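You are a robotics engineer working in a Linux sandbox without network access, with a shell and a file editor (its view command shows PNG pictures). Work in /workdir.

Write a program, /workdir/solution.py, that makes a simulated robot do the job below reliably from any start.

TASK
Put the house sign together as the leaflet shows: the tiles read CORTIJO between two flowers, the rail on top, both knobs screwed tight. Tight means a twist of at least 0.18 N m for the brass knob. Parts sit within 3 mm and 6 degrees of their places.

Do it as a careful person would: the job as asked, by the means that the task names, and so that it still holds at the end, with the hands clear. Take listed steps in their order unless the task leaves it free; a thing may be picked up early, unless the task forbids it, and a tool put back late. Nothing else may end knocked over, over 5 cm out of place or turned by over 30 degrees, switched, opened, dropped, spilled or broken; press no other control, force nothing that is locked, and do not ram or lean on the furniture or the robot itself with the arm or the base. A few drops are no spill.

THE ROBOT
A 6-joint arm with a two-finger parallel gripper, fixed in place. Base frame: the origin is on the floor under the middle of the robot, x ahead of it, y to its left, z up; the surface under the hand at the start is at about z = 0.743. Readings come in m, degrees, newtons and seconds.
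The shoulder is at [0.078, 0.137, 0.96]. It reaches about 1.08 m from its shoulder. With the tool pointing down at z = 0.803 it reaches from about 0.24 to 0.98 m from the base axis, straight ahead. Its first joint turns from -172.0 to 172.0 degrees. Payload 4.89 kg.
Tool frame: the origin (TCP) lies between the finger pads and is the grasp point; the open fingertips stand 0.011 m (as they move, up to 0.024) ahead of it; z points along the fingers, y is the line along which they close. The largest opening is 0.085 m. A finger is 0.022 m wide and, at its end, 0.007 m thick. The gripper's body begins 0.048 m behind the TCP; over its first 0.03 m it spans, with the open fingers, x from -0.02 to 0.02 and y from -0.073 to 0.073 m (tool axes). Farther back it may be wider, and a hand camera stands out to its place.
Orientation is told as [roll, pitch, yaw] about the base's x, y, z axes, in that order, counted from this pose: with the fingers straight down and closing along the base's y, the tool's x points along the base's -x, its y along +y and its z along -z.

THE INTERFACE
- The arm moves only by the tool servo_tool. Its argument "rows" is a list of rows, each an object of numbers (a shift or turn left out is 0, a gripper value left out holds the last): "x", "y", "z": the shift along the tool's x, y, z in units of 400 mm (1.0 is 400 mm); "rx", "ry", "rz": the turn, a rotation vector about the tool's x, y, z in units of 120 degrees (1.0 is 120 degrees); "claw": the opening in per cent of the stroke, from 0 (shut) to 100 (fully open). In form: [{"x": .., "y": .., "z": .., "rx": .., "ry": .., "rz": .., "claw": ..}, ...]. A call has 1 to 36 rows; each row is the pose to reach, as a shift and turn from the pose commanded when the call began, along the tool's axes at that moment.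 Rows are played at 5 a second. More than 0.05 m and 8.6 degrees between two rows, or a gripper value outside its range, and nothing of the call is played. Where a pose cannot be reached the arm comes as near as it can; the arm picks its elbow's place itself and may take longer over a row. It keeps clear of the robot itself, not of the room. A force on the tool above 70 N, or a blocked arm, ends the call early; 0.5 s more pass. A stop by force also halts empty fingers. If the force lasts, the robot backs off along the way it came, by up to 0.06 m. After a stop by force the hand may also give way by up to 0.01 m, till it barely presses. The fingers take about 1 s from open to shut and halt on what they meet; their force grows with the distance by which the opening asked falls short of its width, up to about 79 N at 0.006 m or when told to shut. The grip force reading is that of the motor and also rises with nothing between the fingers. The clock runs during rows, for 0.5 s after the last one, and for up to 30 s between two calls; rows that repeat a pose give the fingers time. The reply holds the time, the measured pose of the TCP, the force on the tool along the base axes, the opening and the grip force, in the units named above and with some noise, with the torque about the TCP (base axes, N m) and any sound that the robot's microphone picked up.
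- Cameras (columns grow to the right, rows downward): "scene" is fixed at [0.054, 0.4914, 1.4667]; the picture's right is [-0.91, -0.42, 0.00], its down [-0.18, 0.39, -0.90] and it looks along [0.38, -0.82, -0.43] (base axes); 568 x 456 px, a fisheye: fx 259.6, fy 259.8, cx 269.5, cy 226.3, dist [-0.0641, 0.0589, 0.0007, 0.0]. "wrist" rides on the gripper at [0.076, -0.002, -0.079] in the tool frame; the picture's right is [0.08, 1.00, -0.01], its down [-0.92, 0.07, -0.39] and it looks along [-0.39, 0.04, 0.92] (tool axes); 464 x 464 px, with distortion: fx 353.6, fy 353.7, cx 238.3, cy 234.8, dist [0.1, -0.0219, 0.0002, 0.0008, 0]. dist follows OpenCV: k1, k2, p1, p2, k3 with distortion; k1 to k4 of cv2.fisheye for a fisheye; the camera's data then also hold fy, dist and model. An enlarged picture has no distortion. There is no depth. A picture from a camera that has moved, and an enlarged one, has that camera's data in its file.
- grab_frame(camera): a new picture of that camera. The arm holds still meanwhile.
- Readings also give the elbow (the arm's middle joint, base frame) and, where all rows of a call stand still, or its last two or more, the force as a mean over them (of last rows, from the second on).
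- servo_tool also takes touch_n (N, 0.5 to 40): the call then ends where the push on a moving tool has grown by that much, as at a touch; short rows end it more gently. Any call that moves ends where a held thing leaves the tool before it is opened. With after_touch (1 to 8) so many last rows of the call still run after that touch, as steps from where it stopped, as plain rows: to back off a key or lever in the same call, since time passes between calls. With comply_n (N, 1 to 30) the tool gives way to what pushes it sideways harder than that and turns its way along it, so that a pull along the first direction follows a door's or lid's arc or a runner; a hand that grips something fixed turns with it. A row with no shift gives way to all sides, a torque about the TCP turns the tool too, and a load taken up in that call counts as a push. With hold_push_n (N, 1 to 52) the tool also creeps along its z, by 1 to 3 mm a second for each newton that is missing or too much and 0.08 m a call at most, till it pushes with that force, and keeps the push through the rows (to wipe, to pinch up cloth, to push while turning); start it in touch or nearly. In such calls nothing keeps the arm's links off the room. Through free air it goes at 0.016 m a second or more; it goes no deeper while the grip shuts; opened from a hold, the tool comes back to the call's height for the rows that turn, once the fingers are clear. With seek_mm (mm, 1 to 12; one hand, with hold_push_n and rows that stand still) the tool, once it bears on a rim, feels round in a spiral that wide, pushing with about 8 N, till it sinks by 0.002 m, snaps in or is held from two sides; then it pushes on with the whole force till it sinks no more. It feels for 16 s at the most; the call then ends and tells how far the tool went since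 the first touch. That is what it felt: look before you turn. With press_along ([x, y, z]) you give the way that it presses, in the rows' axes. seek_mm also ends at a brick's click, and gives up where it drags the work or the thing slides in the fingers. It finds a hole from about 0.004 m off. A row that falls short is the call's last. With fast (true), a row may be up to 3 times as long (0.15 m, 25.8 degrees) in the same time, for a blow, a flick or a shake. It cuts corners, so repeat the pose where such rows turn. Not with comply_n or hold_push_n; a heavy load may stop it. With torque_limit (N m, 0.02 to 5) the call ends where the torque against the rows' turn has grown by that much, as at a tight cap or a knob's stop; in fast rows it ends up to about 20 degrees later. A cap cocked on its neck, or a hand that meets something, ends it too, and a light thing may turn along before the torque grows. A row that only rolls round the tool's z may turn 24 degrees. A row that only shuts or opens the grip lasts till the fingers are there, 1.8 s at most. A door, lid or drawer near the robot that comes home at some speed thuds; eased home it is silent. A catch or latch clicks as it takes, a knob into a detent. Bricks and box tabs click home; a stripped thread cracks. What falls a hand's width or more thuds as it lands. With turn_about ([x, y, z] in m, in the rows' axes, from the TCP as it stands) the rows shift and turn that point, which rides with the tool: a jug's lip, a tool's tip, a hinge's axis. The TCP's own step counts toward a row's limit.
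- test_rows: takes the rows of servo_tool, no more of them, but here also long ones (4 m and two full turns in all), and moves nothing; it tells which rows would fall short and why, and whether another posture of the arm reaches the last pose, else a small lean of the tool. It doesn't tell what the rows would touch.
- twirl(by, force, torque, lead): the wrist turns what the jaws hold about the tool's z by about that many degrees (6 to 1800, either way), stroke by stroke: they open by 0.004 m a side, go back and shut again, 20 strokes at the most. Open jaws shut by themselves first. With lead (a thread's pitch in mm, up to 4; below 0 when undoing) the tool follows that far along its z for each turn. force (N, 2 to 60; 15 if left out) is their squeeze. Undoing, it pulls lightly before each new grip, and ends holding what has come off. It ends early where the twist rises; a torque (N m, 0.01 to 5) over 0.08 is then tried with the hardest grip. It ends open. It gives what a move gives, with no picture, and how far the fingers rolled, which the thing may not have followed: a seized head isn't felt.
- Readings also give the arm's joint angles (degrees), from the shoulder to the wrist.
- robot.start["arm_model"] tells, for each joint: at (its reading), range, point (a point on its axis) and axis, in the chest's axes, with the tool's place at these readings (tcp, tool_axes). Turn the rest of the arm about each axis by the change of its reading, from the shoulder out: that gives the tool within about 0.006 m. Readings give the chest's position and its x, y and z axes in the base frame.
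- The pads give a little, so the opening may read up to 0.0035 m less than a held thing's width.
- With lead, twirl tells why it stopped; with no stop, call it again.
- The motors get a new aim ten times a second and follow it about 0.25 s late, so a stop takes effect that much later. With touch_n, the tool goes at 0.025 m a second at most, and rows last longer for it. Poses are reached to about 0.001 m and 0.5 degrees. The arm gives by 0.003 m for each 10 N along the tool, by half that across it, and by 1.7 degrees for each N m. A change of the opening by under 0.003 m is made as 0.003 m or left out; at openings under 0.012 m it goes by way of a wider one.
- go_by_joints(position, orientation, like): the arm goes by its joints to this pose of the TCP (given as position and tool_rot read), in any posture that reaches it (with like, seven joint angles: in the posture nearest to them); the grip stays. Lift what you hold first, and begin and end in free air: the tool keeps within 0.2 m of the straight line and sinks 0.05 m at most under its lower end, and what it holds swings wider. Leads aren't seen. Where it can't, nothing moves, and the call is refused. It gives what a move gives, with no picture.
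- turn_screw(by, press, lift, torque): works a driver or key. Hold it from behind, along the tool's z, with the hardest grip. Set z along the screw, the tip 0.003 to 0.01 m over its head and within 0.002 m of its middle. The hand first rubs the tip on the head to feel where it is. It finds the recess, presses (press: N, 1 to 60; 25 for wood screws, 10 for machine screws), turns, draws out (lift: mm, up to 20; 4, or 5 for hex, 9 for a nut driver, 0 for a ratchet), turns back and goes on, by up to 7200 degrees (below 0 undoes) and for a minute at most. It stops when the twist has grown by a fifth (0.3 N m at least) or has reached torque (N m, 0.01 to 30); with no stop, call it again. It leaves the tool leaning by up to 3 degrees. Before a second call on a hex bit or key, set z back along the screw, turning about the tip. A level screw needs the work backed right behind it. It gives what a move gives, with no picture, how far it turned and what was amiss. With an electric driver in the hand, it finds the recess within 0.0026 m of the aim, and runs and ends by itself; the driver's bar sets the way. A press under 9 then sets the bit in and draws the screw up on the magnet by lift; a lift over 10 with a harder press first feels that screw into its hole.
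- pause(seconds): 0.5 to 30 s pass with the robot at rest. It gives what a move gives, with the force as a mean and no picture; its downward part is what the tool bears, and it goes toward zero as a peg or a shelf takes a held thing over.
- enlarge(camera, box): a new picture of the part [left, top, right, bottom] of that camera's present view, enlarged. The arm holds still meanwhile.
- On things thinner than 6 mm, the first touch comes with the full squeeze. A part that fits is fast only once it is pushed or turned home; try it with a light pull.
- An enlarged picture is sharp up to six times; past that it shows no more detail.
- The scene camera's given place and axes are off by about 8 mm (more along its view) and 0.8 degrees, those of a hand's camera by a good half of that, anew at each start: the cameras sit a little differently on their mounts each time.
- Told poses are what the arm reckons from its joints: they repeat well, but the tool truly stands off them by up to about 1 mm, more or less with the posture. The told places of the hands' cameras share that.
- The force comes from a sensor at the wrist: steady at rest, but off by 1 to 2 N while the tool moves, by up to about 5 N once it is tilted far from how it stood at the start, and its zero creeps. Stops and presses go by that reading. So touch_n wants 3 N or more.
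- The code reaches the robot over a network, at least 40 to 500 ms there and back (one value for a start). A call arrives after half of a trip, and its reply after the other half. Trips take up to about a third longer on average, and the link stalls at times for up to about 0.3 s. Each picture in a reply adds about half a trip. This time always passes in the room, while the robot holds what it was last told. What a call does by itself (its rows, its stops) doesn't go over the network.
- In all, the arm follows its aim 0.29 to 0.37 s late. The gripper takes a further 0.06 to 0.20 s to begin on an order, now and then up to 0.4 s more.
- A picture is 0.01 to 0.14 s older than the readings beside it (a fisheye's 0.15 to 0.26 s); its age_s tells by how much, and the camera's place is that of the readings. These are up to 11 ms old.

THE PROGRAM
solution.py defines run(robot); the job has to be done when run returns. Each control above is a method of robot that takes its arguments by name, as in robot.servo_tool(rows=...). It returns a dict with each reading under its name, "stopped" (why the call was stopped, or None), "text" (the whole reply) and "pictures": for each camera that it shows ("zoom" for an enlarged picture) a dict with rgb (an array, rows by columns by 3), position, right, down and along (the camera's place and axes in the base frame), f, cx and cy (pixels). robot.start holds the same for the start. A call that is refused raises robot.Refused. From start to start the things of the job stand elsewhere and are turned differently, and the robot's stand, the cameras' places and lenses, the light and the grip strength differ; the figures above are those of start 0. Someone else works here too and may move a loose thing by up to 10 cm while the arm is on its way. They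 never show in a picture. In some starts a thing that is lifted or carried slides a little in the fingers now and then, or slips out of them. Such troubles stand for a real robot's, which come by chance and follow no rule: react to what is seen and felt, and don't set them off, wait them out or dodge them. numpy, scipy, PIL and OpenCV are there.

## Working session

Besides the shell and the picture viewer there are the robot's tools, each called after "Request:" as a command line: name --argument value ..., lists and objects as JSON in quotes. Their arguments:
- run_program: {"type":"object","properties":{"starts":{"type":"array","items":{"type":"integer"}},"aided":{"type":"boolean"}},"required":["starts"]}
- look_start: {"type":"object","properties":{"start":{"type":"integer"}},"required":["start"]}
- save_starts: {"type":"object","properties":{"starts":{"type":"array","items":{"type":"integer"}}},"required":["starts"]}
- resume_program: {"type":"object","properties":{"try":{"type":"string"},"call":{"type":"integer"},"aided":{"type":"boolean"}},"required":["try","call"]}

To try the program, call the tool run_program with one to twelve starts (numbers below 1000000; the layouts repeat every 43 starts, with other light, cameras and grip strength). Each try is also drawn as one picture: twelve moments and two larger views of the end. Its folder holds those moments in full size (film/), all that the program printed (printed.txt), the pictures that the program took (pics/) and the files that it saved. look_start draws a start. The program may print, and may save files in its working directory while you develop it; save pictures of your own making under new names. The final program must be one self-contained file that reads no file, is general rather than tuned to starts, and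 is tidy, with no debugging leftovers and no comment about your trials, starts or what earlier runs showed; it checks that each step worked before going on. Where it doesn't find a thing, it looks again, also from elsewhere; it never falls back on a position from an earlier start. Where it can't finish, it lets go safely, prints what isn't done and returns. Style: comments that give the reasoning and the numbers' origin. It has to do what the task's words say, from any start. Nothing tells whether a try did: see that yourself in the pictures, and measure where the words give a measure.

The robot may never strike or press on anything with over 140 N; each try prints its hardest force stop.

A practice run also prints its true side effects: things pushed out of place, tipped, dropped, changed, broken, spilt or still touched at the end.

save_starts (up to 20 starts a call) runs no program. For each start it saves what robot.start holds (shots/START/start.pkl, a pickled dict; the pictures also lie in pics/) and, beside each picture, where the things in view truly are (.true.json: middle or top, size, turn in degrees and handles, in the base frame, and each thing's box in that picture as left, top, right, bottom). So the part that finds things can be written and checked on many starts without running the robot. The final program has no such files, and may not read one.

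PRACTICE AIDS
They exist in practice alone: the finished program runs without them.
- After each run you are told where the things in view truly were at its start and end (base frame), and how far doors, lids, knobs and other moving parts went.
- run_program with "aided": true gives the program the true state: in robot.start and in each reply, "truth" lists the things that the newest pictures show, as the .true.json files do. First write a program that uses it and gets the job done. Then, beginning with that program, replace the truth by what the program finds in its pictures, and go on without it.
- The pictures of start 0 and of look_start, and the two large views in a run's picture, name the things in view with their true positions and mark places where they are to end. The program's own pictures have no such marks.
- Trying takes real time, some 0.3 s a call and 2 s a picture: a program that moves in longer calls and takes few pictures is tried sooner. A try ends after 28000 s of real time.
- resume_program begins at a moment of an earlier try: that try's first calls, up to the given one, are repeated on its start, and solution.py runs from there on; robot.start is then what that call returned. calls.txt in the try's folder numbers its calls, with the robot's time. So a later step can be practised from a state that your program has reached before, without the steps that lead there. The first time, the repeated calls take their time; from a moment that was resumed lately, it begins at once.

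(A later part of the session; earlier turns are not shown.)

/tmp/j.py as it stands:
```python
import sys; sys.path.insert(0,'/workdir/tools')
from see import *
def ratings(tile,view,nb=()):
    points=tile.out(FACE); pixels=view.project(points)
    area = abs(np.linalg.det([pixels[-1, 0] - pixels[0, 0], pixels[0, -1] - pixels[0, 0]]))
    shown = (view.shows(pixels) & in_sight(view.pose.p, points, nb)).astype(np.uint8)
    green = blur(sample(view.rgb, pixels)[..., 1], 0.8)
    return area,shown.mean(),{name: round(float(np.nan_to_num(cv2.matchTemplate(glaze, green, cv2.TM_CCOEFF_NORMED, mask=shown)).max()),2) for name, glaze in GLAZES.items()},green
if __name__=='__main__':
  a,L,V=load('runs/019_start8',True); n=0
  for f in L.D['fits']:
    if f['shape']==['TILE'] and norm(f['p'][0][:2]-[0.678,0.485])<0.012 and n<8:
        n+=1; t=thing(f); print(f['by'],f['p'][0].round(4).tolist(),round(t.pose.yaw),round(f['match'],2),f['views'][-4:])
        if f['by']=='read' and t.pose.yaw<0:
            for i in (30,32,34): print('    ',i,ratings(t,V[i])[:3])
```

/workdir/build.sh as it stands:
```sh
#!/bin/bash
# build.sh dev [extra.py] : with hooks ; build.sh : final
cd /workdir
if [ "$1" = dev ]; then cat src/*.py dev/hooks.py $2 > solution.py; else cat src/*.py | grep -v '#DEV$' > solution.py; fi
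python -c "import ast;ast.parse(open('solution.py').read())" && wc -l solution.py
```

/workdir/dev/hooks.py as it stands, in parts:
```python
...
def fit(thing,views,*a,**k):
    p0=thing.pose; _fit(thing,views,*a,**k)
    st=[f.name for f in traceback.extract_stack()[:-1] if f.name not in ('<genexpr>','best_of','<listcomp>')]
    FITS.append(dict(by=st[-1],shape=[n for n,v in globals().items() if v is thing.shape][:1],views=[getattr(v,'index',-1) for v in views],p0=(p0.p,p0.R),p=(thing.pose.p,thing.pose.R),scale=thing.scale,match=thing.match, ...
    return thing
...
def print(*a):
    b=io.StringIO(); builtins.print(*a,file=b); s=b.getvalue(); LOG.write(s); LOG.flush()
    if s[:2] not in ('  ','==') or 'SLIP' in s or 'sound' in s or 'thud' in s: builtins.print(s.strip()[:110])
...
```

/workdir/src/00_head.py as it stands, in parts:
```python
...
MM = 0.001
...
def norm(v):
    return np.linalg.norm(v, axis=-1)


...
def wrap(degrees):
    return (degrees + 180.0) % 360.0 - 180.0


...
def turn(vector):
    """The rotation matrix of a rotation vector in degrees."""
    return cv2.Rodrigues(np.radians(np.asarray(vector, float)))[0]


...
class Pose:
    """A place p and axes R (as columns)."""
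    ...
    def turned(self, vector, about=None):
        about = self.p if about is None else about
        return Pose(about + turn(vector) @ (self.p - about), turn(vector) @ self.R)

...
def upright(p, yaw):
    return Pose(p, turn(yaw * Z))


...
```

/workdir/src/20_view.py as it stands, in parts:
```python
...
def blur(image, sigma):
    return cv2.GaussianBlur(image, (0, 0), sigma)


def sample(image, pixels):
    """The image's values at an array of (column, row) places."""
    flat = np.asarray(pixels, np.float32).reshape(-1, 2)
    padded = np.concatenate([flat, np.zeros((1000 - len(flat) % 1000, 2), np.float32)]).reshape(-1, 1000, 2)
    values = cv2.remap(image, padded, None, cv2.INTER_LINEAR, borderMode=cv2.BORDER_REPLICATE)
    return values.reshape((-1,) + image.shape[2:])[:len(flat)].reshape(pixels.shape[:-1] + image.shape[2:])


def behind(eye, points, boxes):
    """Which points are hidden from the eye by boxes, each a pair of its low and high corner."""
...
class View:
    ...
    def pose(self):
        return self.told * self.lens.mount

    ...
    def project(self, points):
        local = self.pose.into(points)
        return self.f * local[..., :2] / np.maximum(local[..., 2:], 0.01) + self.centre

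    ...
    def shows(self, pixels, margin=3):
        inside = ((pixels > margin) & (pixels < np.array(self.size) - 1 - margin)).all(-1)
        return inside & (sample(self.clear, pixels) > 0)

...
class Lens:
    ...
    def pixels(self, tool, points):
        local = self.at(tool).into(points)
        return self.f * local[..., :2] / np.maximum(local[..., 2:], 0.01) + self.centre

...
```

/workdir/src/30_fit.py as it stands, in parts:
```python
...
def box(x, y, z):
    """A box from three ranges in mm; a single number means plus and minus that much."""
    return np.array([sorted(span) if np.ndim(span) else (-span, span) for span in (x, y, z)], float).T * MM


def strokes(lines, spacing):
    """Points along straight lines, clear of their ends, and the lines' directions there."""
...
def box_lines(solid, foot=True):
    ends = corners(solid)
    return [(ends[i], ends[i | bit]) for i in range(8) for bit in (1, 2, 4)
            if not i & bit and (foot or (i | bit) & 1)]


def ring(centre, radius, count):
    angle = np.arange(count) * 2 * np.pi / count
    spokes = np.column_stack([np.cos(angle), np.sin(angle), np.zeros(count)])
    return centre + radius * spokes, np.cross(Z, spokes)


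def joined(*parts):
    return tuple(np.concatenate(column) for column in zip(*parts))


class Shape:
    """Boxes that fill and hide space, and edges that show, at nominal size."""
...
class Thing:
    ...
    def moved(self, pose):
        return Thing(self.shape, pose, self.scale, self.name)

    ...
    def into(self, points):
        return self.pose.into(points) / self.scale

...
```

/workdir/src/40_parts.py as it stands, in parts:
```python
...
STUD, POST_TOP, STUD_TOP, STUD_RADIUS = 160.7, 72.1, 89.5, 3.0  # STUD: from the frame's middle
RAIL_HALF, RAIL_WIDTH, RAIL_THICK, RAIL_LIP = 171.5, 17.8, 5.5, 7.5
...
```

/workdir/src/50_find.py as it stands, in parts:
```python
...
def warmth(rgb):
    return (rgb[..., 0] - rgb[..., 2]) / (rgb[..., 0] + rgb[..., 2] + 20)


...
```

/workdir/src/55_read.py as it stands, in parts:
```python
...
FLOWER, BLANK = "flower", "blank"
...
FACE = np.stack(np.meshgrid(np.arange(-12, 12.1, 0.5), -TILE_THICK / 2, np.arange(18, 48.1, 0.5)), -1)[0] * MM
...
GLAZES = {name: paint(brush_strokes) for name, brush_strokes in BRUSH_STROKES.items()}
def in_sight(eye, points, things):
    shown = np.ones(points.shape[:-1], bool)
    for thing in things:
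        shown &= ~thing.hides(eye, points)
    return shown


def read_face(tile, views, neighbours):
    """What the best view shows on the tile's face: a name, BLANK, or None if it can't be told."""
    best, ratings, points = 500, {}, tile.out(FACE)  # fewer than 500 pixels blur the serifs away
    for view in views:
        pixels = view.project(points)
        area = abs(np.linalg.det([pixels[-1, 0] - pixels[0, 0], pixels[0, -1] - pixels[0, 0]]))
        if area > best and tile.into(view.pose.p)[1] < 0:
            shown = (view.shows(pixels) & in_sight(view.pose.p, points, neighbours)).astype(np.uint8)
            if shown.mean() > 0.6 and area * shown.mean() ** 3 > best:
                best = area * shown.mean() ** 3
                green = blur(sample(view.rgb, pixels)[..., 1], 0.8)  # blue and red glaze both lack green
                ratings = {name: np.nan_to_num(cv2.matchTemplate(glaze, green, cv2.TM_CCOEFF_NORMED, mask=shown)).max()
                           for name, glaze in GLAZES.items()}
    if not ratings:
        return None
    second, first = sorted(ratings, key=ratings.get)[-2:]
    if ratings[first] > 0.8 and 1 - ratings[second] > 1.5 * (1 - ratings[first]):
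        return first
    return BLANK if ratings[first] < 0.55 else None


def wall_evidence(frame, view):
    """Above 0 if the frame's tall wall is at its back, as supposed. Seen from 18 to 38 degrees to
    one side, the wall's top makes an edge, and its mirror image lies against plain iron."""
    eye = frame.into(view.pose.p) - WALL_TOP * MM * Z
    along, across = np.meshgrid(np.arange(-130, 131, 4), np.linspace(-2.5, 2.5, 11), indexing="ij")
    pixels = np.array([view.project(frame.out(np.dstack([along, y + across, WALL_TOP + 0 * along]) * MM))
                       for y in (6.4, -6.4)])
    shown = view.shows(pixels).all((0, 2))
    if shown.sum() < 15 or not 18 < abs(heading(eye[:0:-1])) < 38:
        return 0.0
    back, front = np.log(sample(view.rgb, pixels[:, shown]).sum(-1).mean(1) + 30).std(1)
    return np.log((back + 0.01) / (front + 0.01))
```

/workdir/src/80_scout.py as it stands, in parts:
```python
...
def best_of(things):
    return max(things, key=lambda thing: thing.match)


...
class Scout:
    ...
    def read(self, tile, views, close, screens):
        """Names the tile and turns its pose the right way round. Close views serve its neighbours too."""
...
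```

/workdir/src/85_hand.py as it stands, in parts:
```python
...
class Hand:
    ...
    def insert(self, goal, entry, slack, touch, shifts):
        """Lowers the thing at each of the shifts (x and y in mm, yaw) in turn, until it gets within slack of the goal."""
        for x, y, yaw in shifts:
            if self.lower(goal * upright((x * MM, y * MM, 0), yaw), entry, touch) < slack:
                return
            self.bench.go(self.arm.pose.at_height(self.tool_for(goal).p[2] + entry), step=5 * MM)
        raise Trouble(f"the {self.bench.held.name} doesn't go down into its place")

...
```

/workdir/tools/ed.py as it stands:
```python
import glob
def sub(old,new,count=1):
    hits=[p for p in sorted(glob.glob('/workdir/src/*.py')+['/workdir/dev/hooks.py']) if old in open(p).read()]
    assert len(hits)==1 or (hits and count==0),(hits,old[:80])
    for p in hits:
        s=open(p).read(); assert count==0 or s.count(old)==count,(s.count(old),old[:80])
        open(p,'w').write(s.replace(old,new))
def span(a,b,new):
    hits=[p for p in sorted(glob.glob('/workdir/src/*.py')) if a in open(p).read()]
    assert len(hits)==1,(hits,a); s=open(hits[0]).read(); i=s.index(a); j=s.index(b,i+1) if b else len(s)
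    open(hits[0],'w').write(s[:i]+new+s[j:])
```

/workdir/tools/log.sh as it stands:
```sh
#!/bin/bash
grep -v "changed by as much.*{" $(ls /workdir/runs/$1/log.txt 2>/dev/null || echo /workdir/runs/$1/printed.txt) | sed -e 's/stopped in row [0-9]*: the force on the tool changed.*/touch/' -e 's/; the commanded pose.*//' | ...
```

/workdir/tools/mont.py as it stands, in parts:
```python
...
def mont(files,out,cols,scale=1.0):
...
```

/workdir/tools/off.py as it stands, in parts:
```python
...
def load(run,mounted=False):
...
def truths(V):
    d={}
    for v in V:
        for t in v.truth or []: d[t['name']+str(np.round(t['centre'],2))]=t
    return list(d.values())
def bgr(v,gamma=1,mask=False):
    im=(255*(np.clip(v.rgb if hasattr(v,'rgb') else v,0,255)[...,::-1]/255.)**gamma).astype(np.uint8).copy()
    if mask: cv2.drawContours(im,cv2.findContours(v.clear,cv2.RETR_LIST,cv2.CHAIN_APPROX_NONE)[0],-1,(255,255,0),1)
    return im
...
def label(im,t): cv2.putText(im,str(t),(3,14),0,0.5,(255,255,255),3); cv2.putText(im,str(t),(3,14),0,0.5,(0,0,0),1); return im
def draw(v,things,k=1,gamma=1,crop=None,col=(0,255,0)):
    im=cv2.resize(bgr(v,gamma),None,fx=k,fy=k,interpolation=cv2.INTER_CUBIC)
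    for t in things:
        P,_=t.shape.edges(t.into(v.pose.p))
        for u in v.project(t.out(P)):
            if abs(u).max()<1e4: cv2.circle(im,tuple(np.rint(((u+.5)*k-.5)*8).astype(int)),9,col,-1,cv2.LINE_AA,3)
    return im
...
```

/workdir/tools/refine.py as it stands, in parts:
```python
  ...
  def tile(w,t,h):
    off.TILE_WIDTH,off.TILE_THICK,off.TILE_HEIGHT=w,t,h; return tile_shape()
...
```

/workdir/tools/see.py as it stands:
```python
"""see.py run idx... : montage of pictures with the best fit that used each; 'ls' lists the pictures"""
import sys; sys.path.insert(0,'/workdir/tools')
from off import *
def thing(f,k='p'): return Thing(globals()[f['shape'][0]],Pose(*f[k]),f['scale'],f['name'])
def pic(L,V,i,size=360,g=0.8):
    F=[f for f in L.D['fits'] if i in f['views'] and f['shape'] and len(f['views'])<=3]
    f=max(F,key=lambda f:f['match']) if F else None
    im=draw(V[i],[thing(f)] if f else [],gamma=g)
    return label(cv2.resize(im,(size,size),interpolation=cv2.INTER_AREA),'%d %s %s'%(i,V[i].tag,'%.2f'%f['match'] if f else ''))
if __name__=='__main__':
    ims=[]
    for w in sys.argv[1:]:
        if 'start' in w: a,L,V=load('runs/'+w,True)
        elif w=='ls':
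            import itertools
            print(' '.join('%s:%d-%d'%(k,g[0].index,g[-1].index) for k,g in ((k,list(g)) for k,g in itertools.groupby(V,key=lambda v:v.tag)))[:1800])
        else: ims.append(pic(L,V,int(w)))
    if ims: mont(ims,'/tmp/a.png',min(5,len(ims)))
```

```bash
cd /workdir && cat > /tmp/j2.py <<'E'
exec(open('/tmp/j.py').read().split("if __name__")[0])
out=[]
for run in sorted(glob.glob('runs/01[89]_*')):
    a,L,V=load(run,True); R=[v for v in V[:45] if v.tag=='read']; TT=[t for t in truths(V[:19]) if t['name'].endswith('tile')]
    tiles=[]
    for u in TT:
        F=[f for f in L.D['fits'] if f['by']=='read' and max(f['views'])<45 and norm(f['p'][0][:2]-u['centre'][:2])<0.005]
        if not F: continue
        t=thing(F[-1]); t.name=u['name'].split()[-2]; t.name=t.name if t.name=='flower' else t.name.upper()
        if abs(wrap(t.pose.yaw-u['yaw']))>90: t.pose=t.pose.turned(180*Z)
        tiles.append(t)
    for t in tiles:
      for back in (0,1):
        tt=t.moved(t.pose.turned(180*back*Z))
        for v in R:
            points=tt.out(FACE); pixels=v.project(points); area = abs(np.linalg.det([pixels[-1, 0] - pixels[0, 0], pixels[0, -1] - pixels[0, 0]]))
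            shown=v.shows(pixels)&in_sight(v.pose.p,points,[o for o in tiles if o is not t])
            if area>500 and tt.into(v.pose.p)[1]<0 and shown.mean()>.6:
                out.append((run,v.index,BLANK if back else t.name,area,shown,sample(v.rgb,pixels),tt.into(v.pose.p),t.scale))
pickle.dump(out,open('/tmp/faces.pkl','wb')); print(len(out))
E
python /tmp/j2.py; cat > /tmp/j3.py <<'E'
import sys; sys.path.insert(0,'/workdir/tools')
from see import *
D=pickle.load(open('/tmp/faces.pkl','rb'))
def rate(rgb,shown,eye,s,mode):
    g=blur(rgb[...,1],0.8)
    if mode>=1: shown=shown&~behind(eye,FACE,[box(22,11,(-6,11.5/s))])
    return {name: float(np.nan_to_num(cv2.matchTemplate(glaze, g, cv2.TM_CCOEFF_NORMED, mask=shown.astype(np.uint8))).max()) for name, glaze in GLAZES.items()},shown.mean()
if __name__=='__main__':
  for mode in (0,1):
    S={}; bad=[]
    for run,i,name,area,shown,rgb,eye,s in D:
        r,sh=rate(rgb,shown,eye,s,mode)
        if sh<.6: continue
        S.setdefault(name,[]).append((r.get(name,0),max(v for k,v in r.items() if k!=name)))
        if name!=BLANK: bad.append((r[name],name,rgb,area))
    print(mode,' '.join('%s n%d med %.2f min %.2f wrong %.2f |'%(k,len(v),np.median([x[0] for x in v]),min(x[0] for x in v),max(x[1] for x in v)) for k,v in S.items()))
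  bad.sort(key=lambda b:b[0])
  def im(rgb): return cv2.resize(bgr(rgb.transpose(1,0,2)[::-1]),None,fx=3,fy=3)
  ims=[label(im(b[2]),'%.2f %d'%(b[0],b[3])) for b in bad[:14]]
  ims+=[im(np.mean([d[5] for d in D if d[2]==n and d[3]>1500 and d[4].all()],0)) for n in GLAZES]+[im(GLAZES[n][2:-2,4:-4,None].repeat(3,2)*255) for n in GLAZES]
  mont(ims,'/tmp/a.png',7)
E
python /tmp/j3.py
```

```text
452
0 flower n49 med 0.90 min 0.87 wrong 0.35 | blank n216 med 0.00 min 0.00 wrong 0.62 | C n26 med 0.94 min 0.91 wrong 0.76 | O n54 med 0.93 min 0.84 wrong 0.77 | R n26 med 0.94 min 0.92 wrong 0.59 | T n27 med 0.97 min 0.95 wrong 0.94 | I n29 med 0.97 min 0.95 wrong 0.91 | J n25 med 0.95 min 0.77 wrong 0.88 |
1 flower n49 med 0.90 min 0.87 wrong 0.35 | blank n216 med 0.00 min 0.00 wrong 0.62 | C n26 med 0.94 min 0.91 wrong 0.76 | O n54 med 0.93 min 0.84 wrong 0.77 | R n26 med 0.94 min 0.92 wrong 0.59 | T n27 med 0.97 min 0.95 wrong 0.94 | I n29 med 0.97 min 0.95 wrong 0.91 | J n25 med 0.95 min 0.77 wrong 0.88 |
```

View /tmp/a.png

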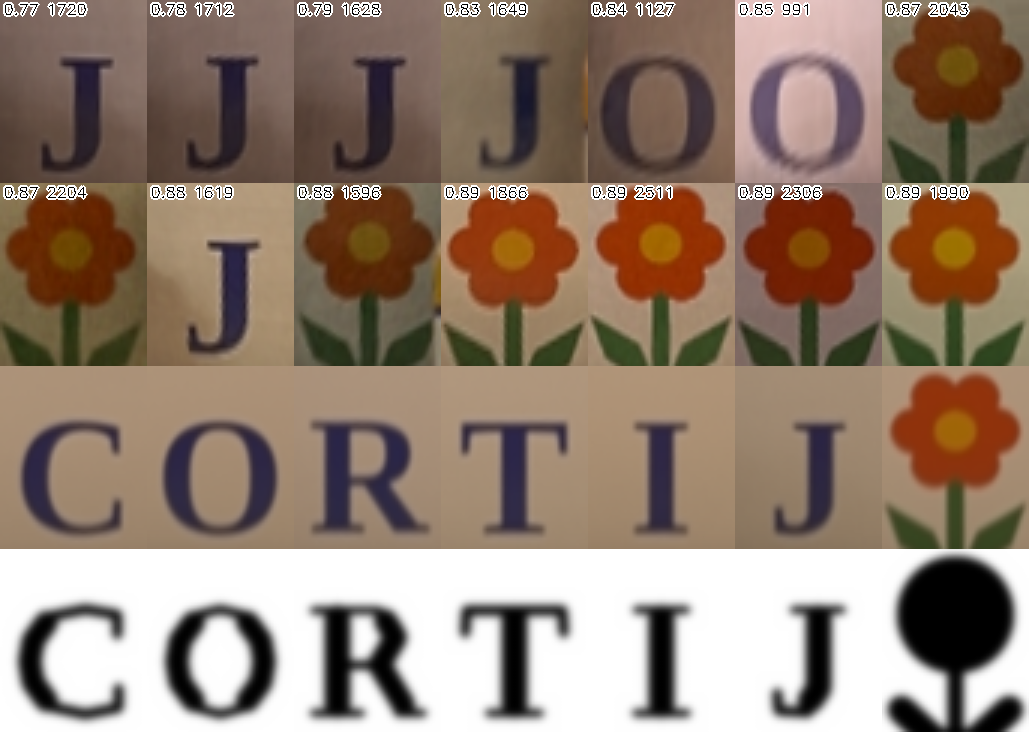

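```bash
cd /workdir && cat > /tmp/j4.py <<'E'
exec(open('/tmp/j3.py').read().split("if __name__")[0])
def even(g,k): return g/(blur(cv2.morphologyEx(g,cv2.MORPH_CLOSE,np.ones((k,k))),2)+1e-3)
def ra(rgb,shown,mode):
    g=blur(rgb[...,1],0.8); m=shown.astype(np.uint8)
    if mode==0: fs=[g]
    elif mode==1: fs=[g,even(g,15)]
    elif mode==2: fs=[g,even(g,21)]
    elif mode==3: fs=[g,g/(blur(rgb[...,2],.8)+5)]
    return {name: max(float(np.nan_to_num(cv2.matchTemplate(glaze, f, cv2.TM_CCOEFF_NORMED, mask=m)).max()) for f in fs) for name, glaze in GLAZES.items()}
for mode in (0,1,2,3):
    S={}
    for run,i,name,area,shown,rgb,eye,s in D:
        r=ra(rgb,shown,mode); S.setdefault(name,[]).append((r.get(name,0),max(v for k,v in r.items() if k!=name)))
    print(mode,' '.join('%s min %.2f ratio %.2f/%.2f |'%(k,min(x[0] for x in v),min((1-x[1])/(1-x[0]) for x in v),np.median([(1-x[1])/(1-x[0]) for x in v])) for k,v in S.items()), 'blank>.55:',sum(x[1]>.55 for x in S[BLANK]))
E
python /tmp/j4.py
```

```text
0 flower min 0.87 ratio 5.38/7.29 | blank min 0.00 ratio 0.38/0.62 | C min 0.91 ratio 2.89/4.25 | O min 0.84 ratio 1.80/3.87 | R min 0.92 ratio 5.24/7.26 | T min 0.95 ratio 2.03/3.55 | I min 0.95 ratio 2.59/3.92 | J min 0.77 ratio 1.55/3.24 | blank>.55: 2
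1 flower min 0.87 ratio 5.38/7.29 | blank min 0.00 ratio 0.38/0.62 | C min 0.94 ratio 4.37/5.17 | O min 0.92 ratio 3.02/4.30 | R min 0.93 ratio 6.29/7.58 | T min 0.97 ratio 3.37/5.13 | I min 0.97 ratio 3.59/6.87 | J min 0.93 ratio 2.90/5.48 | blank>.55: 2
2 flower min 0.87 ratio 5.38/7.29 | blank min 0.00 ratio 0.38/0.62 | C min 0.94 ratio 4.39/5.22 | O min 0.92 ratio 2.94/4.27 | R min 0.93 ratio 6.20/7.53 | T min 0.97 ratio 3.33/4.85 | I min 0.97 ratio 3.78/7.25 | J min 0.92 ratio 2.61/5.16 | blank>.55: 2
3 flower min 0.87 ratio 5.38/7.29 | blank min 0.00 ratio 0.38/0.62 | C min 0.91 ratio 2.89/4.23 | O min 0.90 ratio 3.01/4.05 | R min 0.92 ratio 5.68/7.25 | T min 0.95 ratio 1.31/3.04 | I min 0.96 ratio 2.49/4.28 | J min 0.91 ratio 2.03/3.32 | blank>.55: 2
```

```bash
cd /workdir && python - <<'E'
import sys; sys.path.insert(0,'/workdir/tools')
from ed import *
span('def read_face(','def wall_evidence','''def glaze_ratings(rgb, shown):
    """Blue and red glaze both lack green. Shadows are divided out for the letters, whose strokes
    are under 7 mm wide; the flower is broader than that and shows in the plain picture."""
    green = blur(rgb[..., 1], 0.8) + 1
    even = green / blur(cv2.morphologyEx(green, cv2.MORPH_CLOSE, np.ones((15, 15))), 2)
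    return {name: max(np.nan_to_num(cv2.matchTemplate(glaze, image, cv2.TM_CCOEFF_NORMED, mask=shown), posinf=0).max()
                      for image in (green, even)) for name, glaze in GLAZES.items()}


def read_face(tile, views, neighbours):
    """What the best view shows on the tile's face: a name, BLANK, or None if it can't be told."""
    best, ratings, points = 500, {}, tile.out(FACE)  # fewer than 500 pixels blur the serifs away
    for view in views:
        pixels = view.project(points)
        area = abs(np.linalg.det([pixels[-1, 0] - pixels[0, 0], pixels[0, -1] - pixels[0, 0]]))
        if area > best and tile.into(view.pose.p)[1] < 0:
            shown = (view.shows(pixels) & in_sight(view.pose.p, points, neighbours)).astype(np.uint8)
            if shown.mean() > 0.6 and area * shown.mean() ** 3 > best:
                best, ratings = area * shown.mean() ** 3, glaze_ratings(sample(view.rgb, pixels), shown)
    if not ratings:
        return None
    # The right glaze rates over 0.87, and the next best lacks at least 2.9 times as much.
    second, first = sorted(ratings, key=ratings.get)[-2:]
    if ratings[first] > 0.8 and 1 - ratings[second] > 1.8 * (1 - ratings[first]):
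        return first
    return BLANK if ratings[first] < 0.65 else None


''')
E
./build.sh dev; cat > /tmp/w.py <<'E'
import sys; sys.path.insert(0,'/workdir/tools')
from see import *
for run in sorted(glob.glob('runs/01[89]_*')):
    a,L,V=load(run,True); S=[v for v in V[:22] if v.tag=='survey']; z=L.D['states'][-1]['table']
    def w(c):
        P=ring(np.array([c[0],c[1],z]),.05,40)[0]; o=[]
        for v in S:
            px=v.project(P); o+=list(warmth(sample(v.rgb,px))[v.shows(px)])
        return np.percentile(o,70) if o else np.nan
    T=truths(S); allw=np.median([np.median(warmth(v.rgb[::4,::4])[v.clear[::4,::4]>0]) for v in S])
    print(run[-7:],'all %.2f'%allw,'leaf %.2f'%w([t for t in T if 'leaflet' in t['name']][0]['centre']),'frame %.2f'%w([t for t in T if 'frame' in t['name']][0]['centre']),'min %.2f'%min(w(t['centre']) for t in T if t['name'][-4:] in('tile','knob')),end=' || ')
E
python /tmp/w.py
```

```text
1939 solution.py
_start0 all 0.33 leaf 0.07 frame 0.29 min 0.31 || _start1 all 0.45 leaf 0.07 frame 0.41 min 0.38 || start10 all 0.34 leaf 0.04 frame 0.33 min 0.36 || start13 all 0.43 leaf 0.09 frame 0.42 min 0.39 || start16 all 0.50 leaf 0.04 frame 0.51 min 0.39 || start21 all 0.25 leaf 0.01 frame 0.23 min 0.26 || start33 all 0.29 leaf 0.07 frame 0.29 min 0.29 || start36 all 0.42 leaf 0.12 frame 0.40 min 0.41 || _start4 all 0.36 leaf 0.11 frame 0.37 min 0.32 || _start6 all 0.33 leaf 0.10 frame 0.33 min 0.34 || start11 all 0.40 leaf 0.09 frame 0.39 min 0.37 || start12 all 0.51 leaf 0.04 frame 0.49 min 0.46 || start14 all 0.22 leaf 0.04 frame 0.20 min 0.24 || start15 all 0.35 leaf 0.01 frame 0.36 min 0.28 || start17 all 0.33 leaf 0.07 frame 0.34 min 0.34 || start18 all 0.24 leaf 0.03 frame 0.22 min 0.24 || start19 all 0.36 leaf 0.07 frame 0.35 min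 0.31 || start20 all 0.55 leaf 0.09 frame 0.59 min 0.50 || _start3 all 0.35 leaf 0.12 frame 0.33 min 0.33 || _start5 all 0.27 leaf 0.05 frame 0.30 min 0.25 || _start7 all 0.45 leaf 0.06 frame 0.46 min 0.38 || _start8 all 0.45 leaf 0.06 frame 0.44 min 0.39 || 
```

Request:
run_program --starts '[8,21,33]' --aided true

```text
start 8: the program ran to its end; ended at 943 s after 463 calls; force stops 0; side effects: none; picture: runs/020_start8/film.png
truly, at the start (base frame, m): iron sign frame middle [0.571, 0.272, 0.784], turned -11.0 degrees; flower tile middle [0.625, 0.082, 0.776], turned 120.0 degrees; letter c tile middle [0.583, 0.155, 0.776], turned 123.0 degrees; letter o tile middle [0.647, 0.046, 0.776], turned -60.0 degrees; letter r tile middle [0.709, 0.408, 0.775], turned 112.0 degrees; letter t tile middle [0.647, 0.563, 0.775], turned 112.0 degrees; letter i tile middle [0.648, 0.504, 0.775], turned -73.0 degrees; letter j tile middle [0.678, 0.485, 0.775], turned -68.0 degrees; letter o tile middle [0.604, 0.119, 0.776], turned -60.0 degrees; flower tile middle [0.694, 0.447, 0.775], turned 112.0 degrees; top rail middle [0.797, 0.512, 0.747], turned -82.0 degrees; brass knob middle [0.782, 0.017, 0.757], turned -134.0 degrees; brass knob middle [0.822, -0.061, 0.753], turned -176.0 degrees; short tile holder middle [0.615, 0.101, 0.75], turned -60.0 degrees; pantry light switch middle [0.352, -0.291, 1.182], turned to 10.0 degrees (shut -10.0, open 10.0)
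truly, at the end (base frame, m): iron sign frame middle [0.571, 0.273, 0.784], turned -11.0 degrees; letter o tile middle [0.665, 0.255, 0.781], turned -11.0 degrees; letter r tile middle [0.54, 0.279, 0.781], turned -11.0 degrees; letter t tile middle [0.571, 0.273, 0.781], turned -11.0 degrees; letter i tile middle [0.603, 0.267, 0.781], turned -11.0 degrees; letter j tile middle [0.634, 0.261, 0.781], turned -11.0 degrees; flower tile middle [0.696, 0.249, 0.781], turned -11.0 degrees; top rail middle [0.572, 0.273, 0.809], turned 169.0 degrees; brass knob middle [0.421, 0.301, 0.83], turned 131.0 degrees; brass knob middle [0.721, 0.244, 0.83], turned -68.0 degrees; short tile holder middle [0.615, 0.101, 0.75], turned -60.0 degrees
truly, parts that move: pantry light switch turns from -10 (shut) to 10 (open) degrees: 10 at the start, 10 to 10 on the way, 10 at the end
hold [-0.3  0.  -4.1] [0. 0. 0.] 0.55 0.76 TRUE [-0.   0.4 -3.4] tilt 0 SLIP
Knob tightened to 0.34 N m.
Knob tightened to 0.32 N m.
The sign is put together.
real 741 pics 120 calls 343

start 21: the program ran to its end; ended at 1202 s after 558 calls; force stops 0; side effects: none; picture: runs/020_start21/film.png
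truly, at the start (base frame, m): iron sign frame middle [0.754, 0.191, 0.786], turned -174.0 degrees; flower tile middle [0.846, 0.435, 0.777], turned -53.0 degrees; letter c tile middle [0.65, -0.062, 0.777], turned 64.0 degrees; letter o tile middle [0.924, 0.329, 0.777], turned -53.0 degrees; letter r tile middle [0.898, 0.364, 0.777], turned -53.0 degrees; letter t tile middle [0.67, -0.022, 0.777], turned -112.0 degrees; letter i tile middle [0.708, 0.058, 0.777], turned -116.0 degrees; letter j tile middle [0.689, 0.018, 0.777], turned 64.0 degrees; letter o tile middle [0.851, 0.389, 0.777], turned 128.0 degrees; flower tile middle [0.82, 0.47, 0.777], turned 127.0 degrees; top rail middle [0.99, 0.352, 0.748], turned -91.0 degrees; brass knob middle [0.825, -0.085, 0.757], turned -64.0 degrees; brass knob middle [0.937, -0.14, 0.757], turned -76.0 degrees; short tile holder middle [0.679, -0.002, 0.749], turned -116.0 degrees
truly, at the end (base frame, m): iron sign frame middle [0.754, 0.191, 0.786], turned -174.0 degrees; flower tile middle [0.887, 0.205, 0.783], turned -174.0 degrees; letter c tile middle [0.853, 0.202, 0.783], turned -174.0 degrees; letter o tile middle [0.82, 0.198, 0.783], turned -174.0 degrees; letter r tile middle [0.786, 0.194, 0.783], turned -174.0 degrees; letter t tile middle [0.753, 0.191, 0.783], turned -174.0 degrees; letter i tile middle [0.72, 0.188, 0.783], turned -174.0 degrees; letter j tile middle [0.687, 0.184, 0.783], turned -174.0 degrees; letter o tile middle [0.654, 0.181, 0.783], turned -174.0 degrees; flower tile middle [0.621, 0.177, 0.783], turned -174.0 degrees; top rail middle [0.896, 0.281, 0.751], turned -51.0 degrees; brass knob middle [0.937, -0.14, 0.757], turned -76.0 degrees
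Trouble with the rail: a move ended early: stopped in row 11: the held thing left the tool; the commanded pose
Trouble with the rail: the fingers shut to 20.6 mm at the rail.
Trouble with the rail: not found: rail.
Trouble with the rail: not found: rail.
Trouble with the rail: not found: rail.
Not done: the rail, starting the left knob, tightening the left knob, starting the right knob, tightening the 
real 724 pics 208 calls 350

start 33: the program ran to its end; ended at 1127 s after 515 calls; force stops 0; side effects: none; picture: runs/020_start33/film.png
truly, at the start (base frame, m): iron sign frame middle [0.869, 0.214, 0.779], turned -105.0 degrees; flower tile middle [0.574, 0.144, 0.771], turned 57.0 degrees; letter c tile middle [0.522, 0.139, 0.771], turned 52.0 degrees; letter o tile middle [0.707, 0.519, 0.771], turned -147.0 degrees; letter r tile middle [0.776, 0.564, 0.771], turned -144.0 degrees; letter t tile middle [0.608, 0.23, 0.771], turned -126.0 degrees; letter i tile middle [0.584, 0.194, 0.771], turned -123.0 degrees; letter j tile middle [0.811, 0.587, 0.771], turned 35.0 degrees; letter o tile middle [0.742, 0.542, 0.771], turned 33.0 degrees; flower tile middle [0.672, 0.497, 0.771], turned 30.0 degrees; top rail middle [0.887, 0.59, 0.743], turned -100.0 degrees; brass knob middle [0.808, -0.11, 0.749], turned -81.0 degrees; kitchen light switch middle [0.458, -0.324, 1.178], turned to 10.0 degrees (shut -10.0, open 10.0); pantry light switch middle [0.329, -0.308, 1.178], turned to 10.0 degrees (shut -10.0, open 10.0)
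truly, at the end (base frame, m): iron sign frame middle [0.861, 0.216, 0.779], turned -105.0 degrees; flower tile middle [0.828, 0.095, 0.777], turned -105.0 degrees; letter c tile middle [0.884, 0.308, 0.777], turned -105.0 degrees; letter o tile middle [0.877, 0.278, 0.777], turned -105.0 degrees; letter r tile middle [0.868, 0.246, 0.777], turned -105.0 degrees; letter t tile middle [0.86, 0.216, 0.777], turned -105.0 degrees; letter i tile middle [0.852, 0.185, 0.777], turned -105.0 degrees; letter j tile middle [0.844, 0.156, 0.777], turned -105.0 degrees; letter o tile middle [0.836, 0.126, 0.777], turned -105.0 degrees; flower tile middle [0.892, 0.338, 0.777], turned -105.0 degrees; top rail middle [0.86, 0.217, 0.804], turned -105.0 degrees; brass knob middle [0.899, 0.362, 0.825], turned -91.0 degrees; brass knob middle [0.822, 0.07, 0.825], turned -118.0 degrees; short tile holder middle [0.572, 0.176, 0.745], turned -123.0 degrees
truly, parts that move: kitchen light switch turns from -10 (shut) to 10 (open) degrees: 10 at the start, 10 to 10 on the way, 10 at the end; pantry light switch turns from -10 (shut) to 10 (open) degrees: 10 at the start, 10 to 10 on the way, 10 at the end
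Knob tightened to 0.31 N m.
Knob tightened to 0.34 N m.
The sign is put together.
real 849 pics 129 calls 386
```

```bash
cd /workdir && tools/log.sh 020_start21 150 | sed -n '/== the rail/,$p' | head -16; tools/log.sh 020_start33 150 | sed -n '/== the rail/,$p' | grep -v -E "stroke|^   "|head -40; python tools/see.py 020_start21 ls | tr ' ' '\n' | sed -n '44,60p' | tr '\n' ' '
```

```text
== the rail call 259 pic 71 t 569.2 real 374
  measure frame [-0.3  0.1  0. ] [0.   0.   0.04] m 0.88
  measure rail [-0.2 -0.5  0. ] [0.   0.   0.06] m 0.96
  picked rail x-15 g8 d6 t-36 l8 look [-0.   0.3  0. ] [0. 0. 0.] m 0.87 w 0.1
   ! 275 599.8 [0.832, 0.2943, 0.8987] 0.0 {'stopped in row 11': 'the held thing left the tool
Trouble with the rail: a move ended early: stopped in row 11: the held thing left the tool
  measure frame [-0.1  0.1  0. ] [ 0.    0.   -0.07] m 0.90
  measure rail [-0.1  0.8  0. ] [0.   0.   0.03] m 0.72
  enter 85 rail [0.8946 0.2791 0.7479] yaw 129.8 up 1.00 m 0.72 | true top rail [0.6 0.1] yaw -50.0 tilt 27 z 0.741
  measure frame [ 0.4 -0.   0. ] [ 0.    0.   -0.01] m 0.93
  measure rail [0.2 0.1 0. ] [ 0.    0.   -0.02] m 0.75
Trouble with the rail: the fingers shut to 20.6 mm at the rail.
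  measure frame [-0.7  0.   0. ] [ 0.    0.   -0.03] m 0.88
Trouble with the rail: not found: rail.
  measure frame [ 0.7 -0.4  0. ] [0.   0.   0.01] m 0.92
  enter 149 knob [ 0.8256 -0.085   0.7405] yaw 0.0 up 1.00 m 0.82 | true brass knob [0.6 0. ] yaw -64.0 tilt 0 z 0.741
== the rail call 255 pic 78 t 567.2 real 366
  measure frame [-0.2  0.4  0. ] [ 0.    0.   -0.06] m 0.89
  measure rail [-0.1 -0.1  0. ] [0.   0.   0.01] m 0.85
  picked rail x0 g8 d6 t-36 l0 look [ 0. -0.  0.] [0. 0. 0.] m 0.89 w -0.0
  hold [-0.  -0.  -0.3] [ 0.  -0.5 -0. ] 0.87 0.88 TRUE [ 0.3 -0.2 -0.5] tilt 1
  over [ 0.  -0.3  0. ] 0.98
  lower [ 0.5  0.7 -0.3] touch
  measure frame [-0.1 -0.3  0. ] [ 0.   0.  -0.1] m 0.92
  accept rail [ 0.7  0.4 -0.5] [-0.   0.  -0.1] 0.86
== starting the left knob call 291 pic 91 t 641.5 real 412
  measure frame [ 0.1 -0.   0. ] [0.   0.   0.02] m 0.91
  picked knob x0 g9 d8 t0 l0 look [-0.3  0.1  0. ] [0. 0. 0.] m 0.93 w -0.1
  hold [ 0.2  0.  -1. ] [0. 0. 0.] 0.68 0.93 TRUE [-0.4  0.4 -0.6] tilt 0
  over [-1.   2.3  0. ] 0.84
  lower [0.2 0.3 4.9] touch
  seek {} [-0.2 -0.3  4.9] [-0.43 -0.38  6.91]
  seek {'seek_mm': 3} [-1.2 -1.2 -0.7] [-0.69  0.05  5.81]
  turned 687.2 [0.8861, 0.3652, 0.8426] [0.0, 0.0, -149.5] F [0.7, 0.6, 2.2] T [0.01, 0.02, -0.02] w 0.0232 52.7 
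  pulled 690.7 [0.8861, 0.3652, 0.8426] [0.0, -0.1, -149.5] F [0.2, 0.1, -1.6] T [-0.02, 0.06, -0.02] w 0.0232 52.9 {'stopped in row 9': "the force on
== tightening the left knob call 315 pic 96 t 693.7 real 464
  measure frame [0.3 0.8 0. ] [ 0.    0.   -0.34] m 0.93
  twists [0.27, 0.27, 0.31, 0.34, 0.32] -0.01
  measure frame [-0.4 -0.9  0. ] [ 0.    0.   -0.59] m 0.88
  gap [ 0.4 -0.  -0. ] 0.92
Knob tightened to 0.31 N m.
== starting the right knob call 374 pic 102 t 832.0 real 588
  measure frame [-0.2 -0.   0. ] [0.   0.   0.08] m 0.93
  picked knob x0 g9 d6 t0 l0 look [-0.   0.1 -0.1] [ 0.09  0.   -0.  ] m 0.90 w -0.1
  hold [ 0.5  0.  -0.1] [0. 0. 0.] 0.88 0.96 TRUE [-0.  -0.3  0.4] tilt 90
  lower [ 0.1 -0.4  0.7] touch
  picked knob x0 g9 d6 t30 l0 look [0.  3.2 1.1] [ 0.  0. -0.] m 0.93 w -0.1
  hold [ 0.3  0.  -0.7] [0. 0. 0.] 0.88 0.87 TRUE [ 0.7 -0.4  0.5] tilt 1
  lower [ 0.1 -0.2 -0.8] touch
  picked knob x0 g9 d8 t0 l0 look [ 0.6 -0.1  0. ] [0. 0. 0.] m 0.93 w -0.1
  hold [ 0.2 -0.  -0.5] [0. 0. 0.] 0.90 0.94 TRUE [-0.5  0.2 -0.3] tilt 0
  over [0.5 0.6 0. ] 0.85
  lower [-0.1  0.2  3.4] touch
  seek {} [ 0.4  0.2 -0.7] [-1.12  0.11  4.94]
  turned 936.9 [0.8216, 0.0709, 0.8416] [0.1, -0.3, -169.8] F [0.8, 0.6, 3.2] T [0.14, 0.09, -0.01] w 0.0232 52.9 
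  pulled 940.1 [0.8215, 0.0709, 0.8416] [0.2, -0.3, -169.8] F [-1.0, 0.2, -1.1] T [0.04, 0.04, -0.01] w 0.0232 52.4 {'stopped in row 7': "the force on
measure:71-74 pick:75-75 measure:76-77 take_stock:78-82 measure:83-88 pick:89-89 measure:90-91 take_stock:92-96 survey:97-110 take_stock:111-130 measure:131-132 survey:133-146 examine_knob:147-150 take_stock:151-170 measure:171-172 survey:173-186 take_stock:187-206 
```

View /workdir/runs/020_start21/film.png

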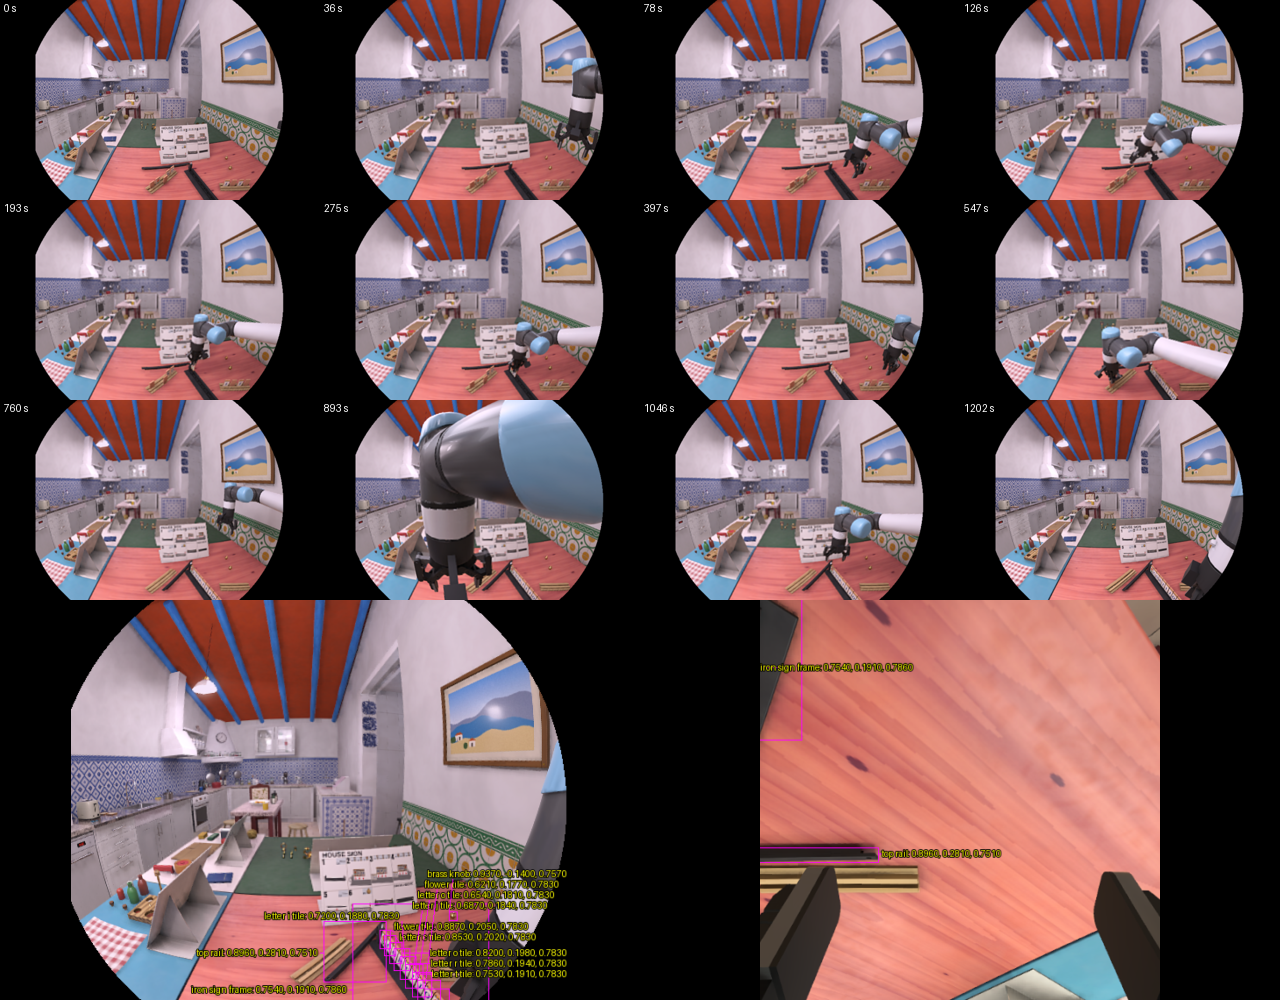

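```bash
cd /workdir; python - <<'E'
import sys; sys.path.insert(0,'/workdir/tools')
from see import *
a,L,V=load('runs/020_start21',True)
print([ (i,t) for i in (83,93) for t in V[i].truth if 'rail' in t['name']])
mont([cv2.resize(bgr(V[i],.6),(450,450)) for i in (83,84,89,92,93,94,95,207)],'/tmp/a.png',4)
E
```

```text
[(83, {'name': 'top rail', 'centre': [0.894, 0.279, 0.751], 'size': [0.341, 0.018, 0.013], 'yaw': -50.0, 'tilt': 27, 'foot_top_z': [0.741, 0.76]}), (93, {'name': 'top rail', 'centre': [0.896, 0.281, 0.751], 'size': [0.341, 0.018, 0.013], 'yaw': -51.0, 'tilt': 27, 'foot_top_z': [0.741, 0.76]})]
```

View /tmp/a.png

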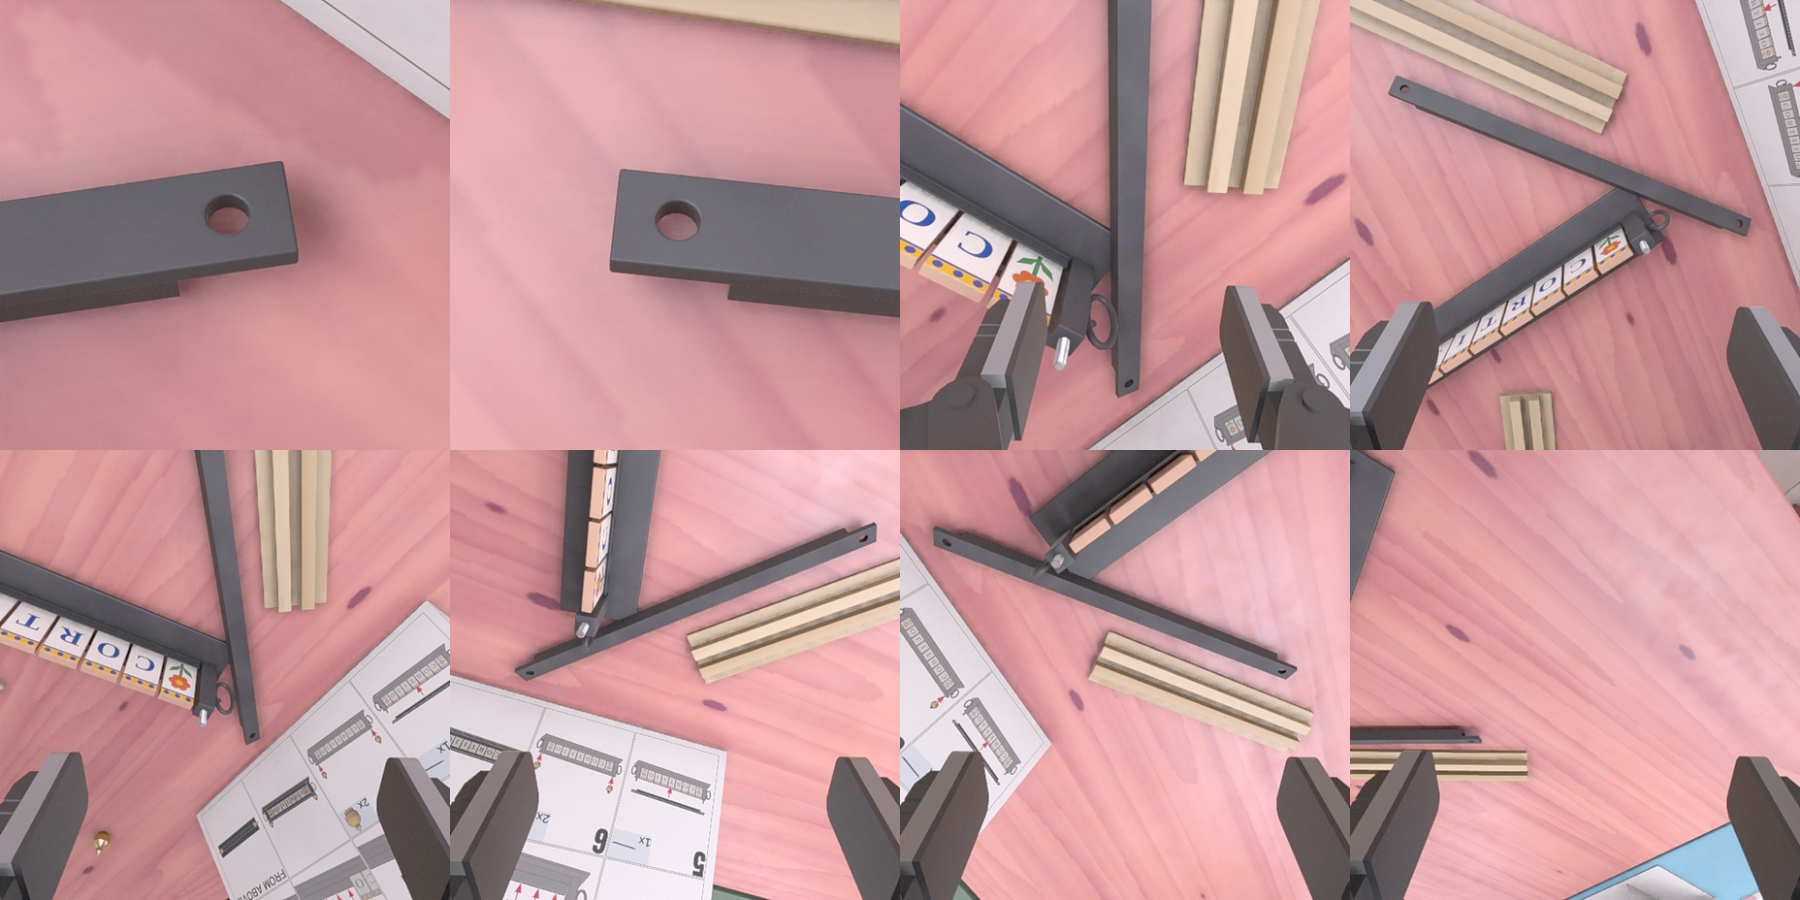

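```bash
cd /workdir && cat > /tmp/r.py <<'E'
import sys; sys.path.insert(0,'/workdir/tools')
from see import *
def shape(outer,half=150,inner=4.2):
    bar = box(RAIL_HALF, RAIL_WIDTH / 2, (0, RAIL_THICK))
    lips=[box(half,(k*inner,k*outer),(-RAIL_LIP,0)) for k in (-1,1)]
    lines=box_lines(bar,foot=False)+[l for lip in lips for l in box_lines(lip) if l[0][2]<0]
    holes = [ring(np.array([end * STUD, 0, z]) * MM, 3.9 * MM, 14) for end in (-1, 1) for z in (0,RAIL_THICK)]
    return Shape([bar,*lips],joined(*[strokes([l],8*MM if norm(l[1]-l[0])>.1 else 2.5*MM) for l in lines],*holes))
a,L,V=load('runs/020_start21',True); s=L.D['states'][-1]['frame']['s']
vs=[V[i] for i in (78,79,80,81,82,83,84,87,88)]
for outer in (7,8,8.9):
  for half in (149,150,151.5):
    S=shape(outer,half)
    r=[fit(Thing(S,upright([.894,.279,.751],-50)*Pose((0,0,0),turn(roll*X)),s),vs,(6,3,1.5,1),(5,5,5,20,2,2,0)) for roll in (-30,30)]
    t=best_of(r); print(outer,half,'%.3f'%t.match,t.pose.p*1000,np.degrees(np.arccos(t.pose.R[2,2])).round(1))
S=shape(8.9)
r=[fit(Thing(S,upright([.894,.279,.751],-50)*Pose((0,0,0),turn(roll*X)),s),vs,(6,3,1.5,1),(5,5,5,20,2,2,0)) for roll in range(0,360,30)]
print([(round(np.degrees(np.arccos(t.pose.R[2,2]))),round(float(t.match),2)) for t in r]); t=best_of(r)
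mont([cv2.resize(draw(V[i],[t],gamma=.5),(600,600))[150:480] for i in (83,84)],'/tmp/a.png',2); print(V[83].size,V[78].size)
E
python /tmp/r.py
```

```text
7 149 0.786 [893.33 278.21 751.78] 28.5
7 150 0.795 [893.31 278.22 751.76] 28.4
7 151.5 0.783 [893.31 278.2  751.78] 28.6
8 149 0.824 [893.54 278.41 751.36] 26.5
8 150 0.835 [893.54 278.42 751.32] 26.5
8 151.5 0.822 [893.54 278.41 751.29] 26.5
8.9 149 0.840 [893.82 278.65 750.56] 24.2
8.9 150 0.848 [893.82 278.66 750.47] 24.2
8.9 151.5 0.836 [893.82 278.65 750.58] 24.1
[(1, 0.67), (36, 0.53), (66, 0.61), (77, 0.6), (102, 0.56), (158, 0.54), (170, 0.54), (164, 0.53), (109, 0.63), (81, 0.62), (54, 0.54), (24, 0.85)]
(464, 464) (464, 464)
```

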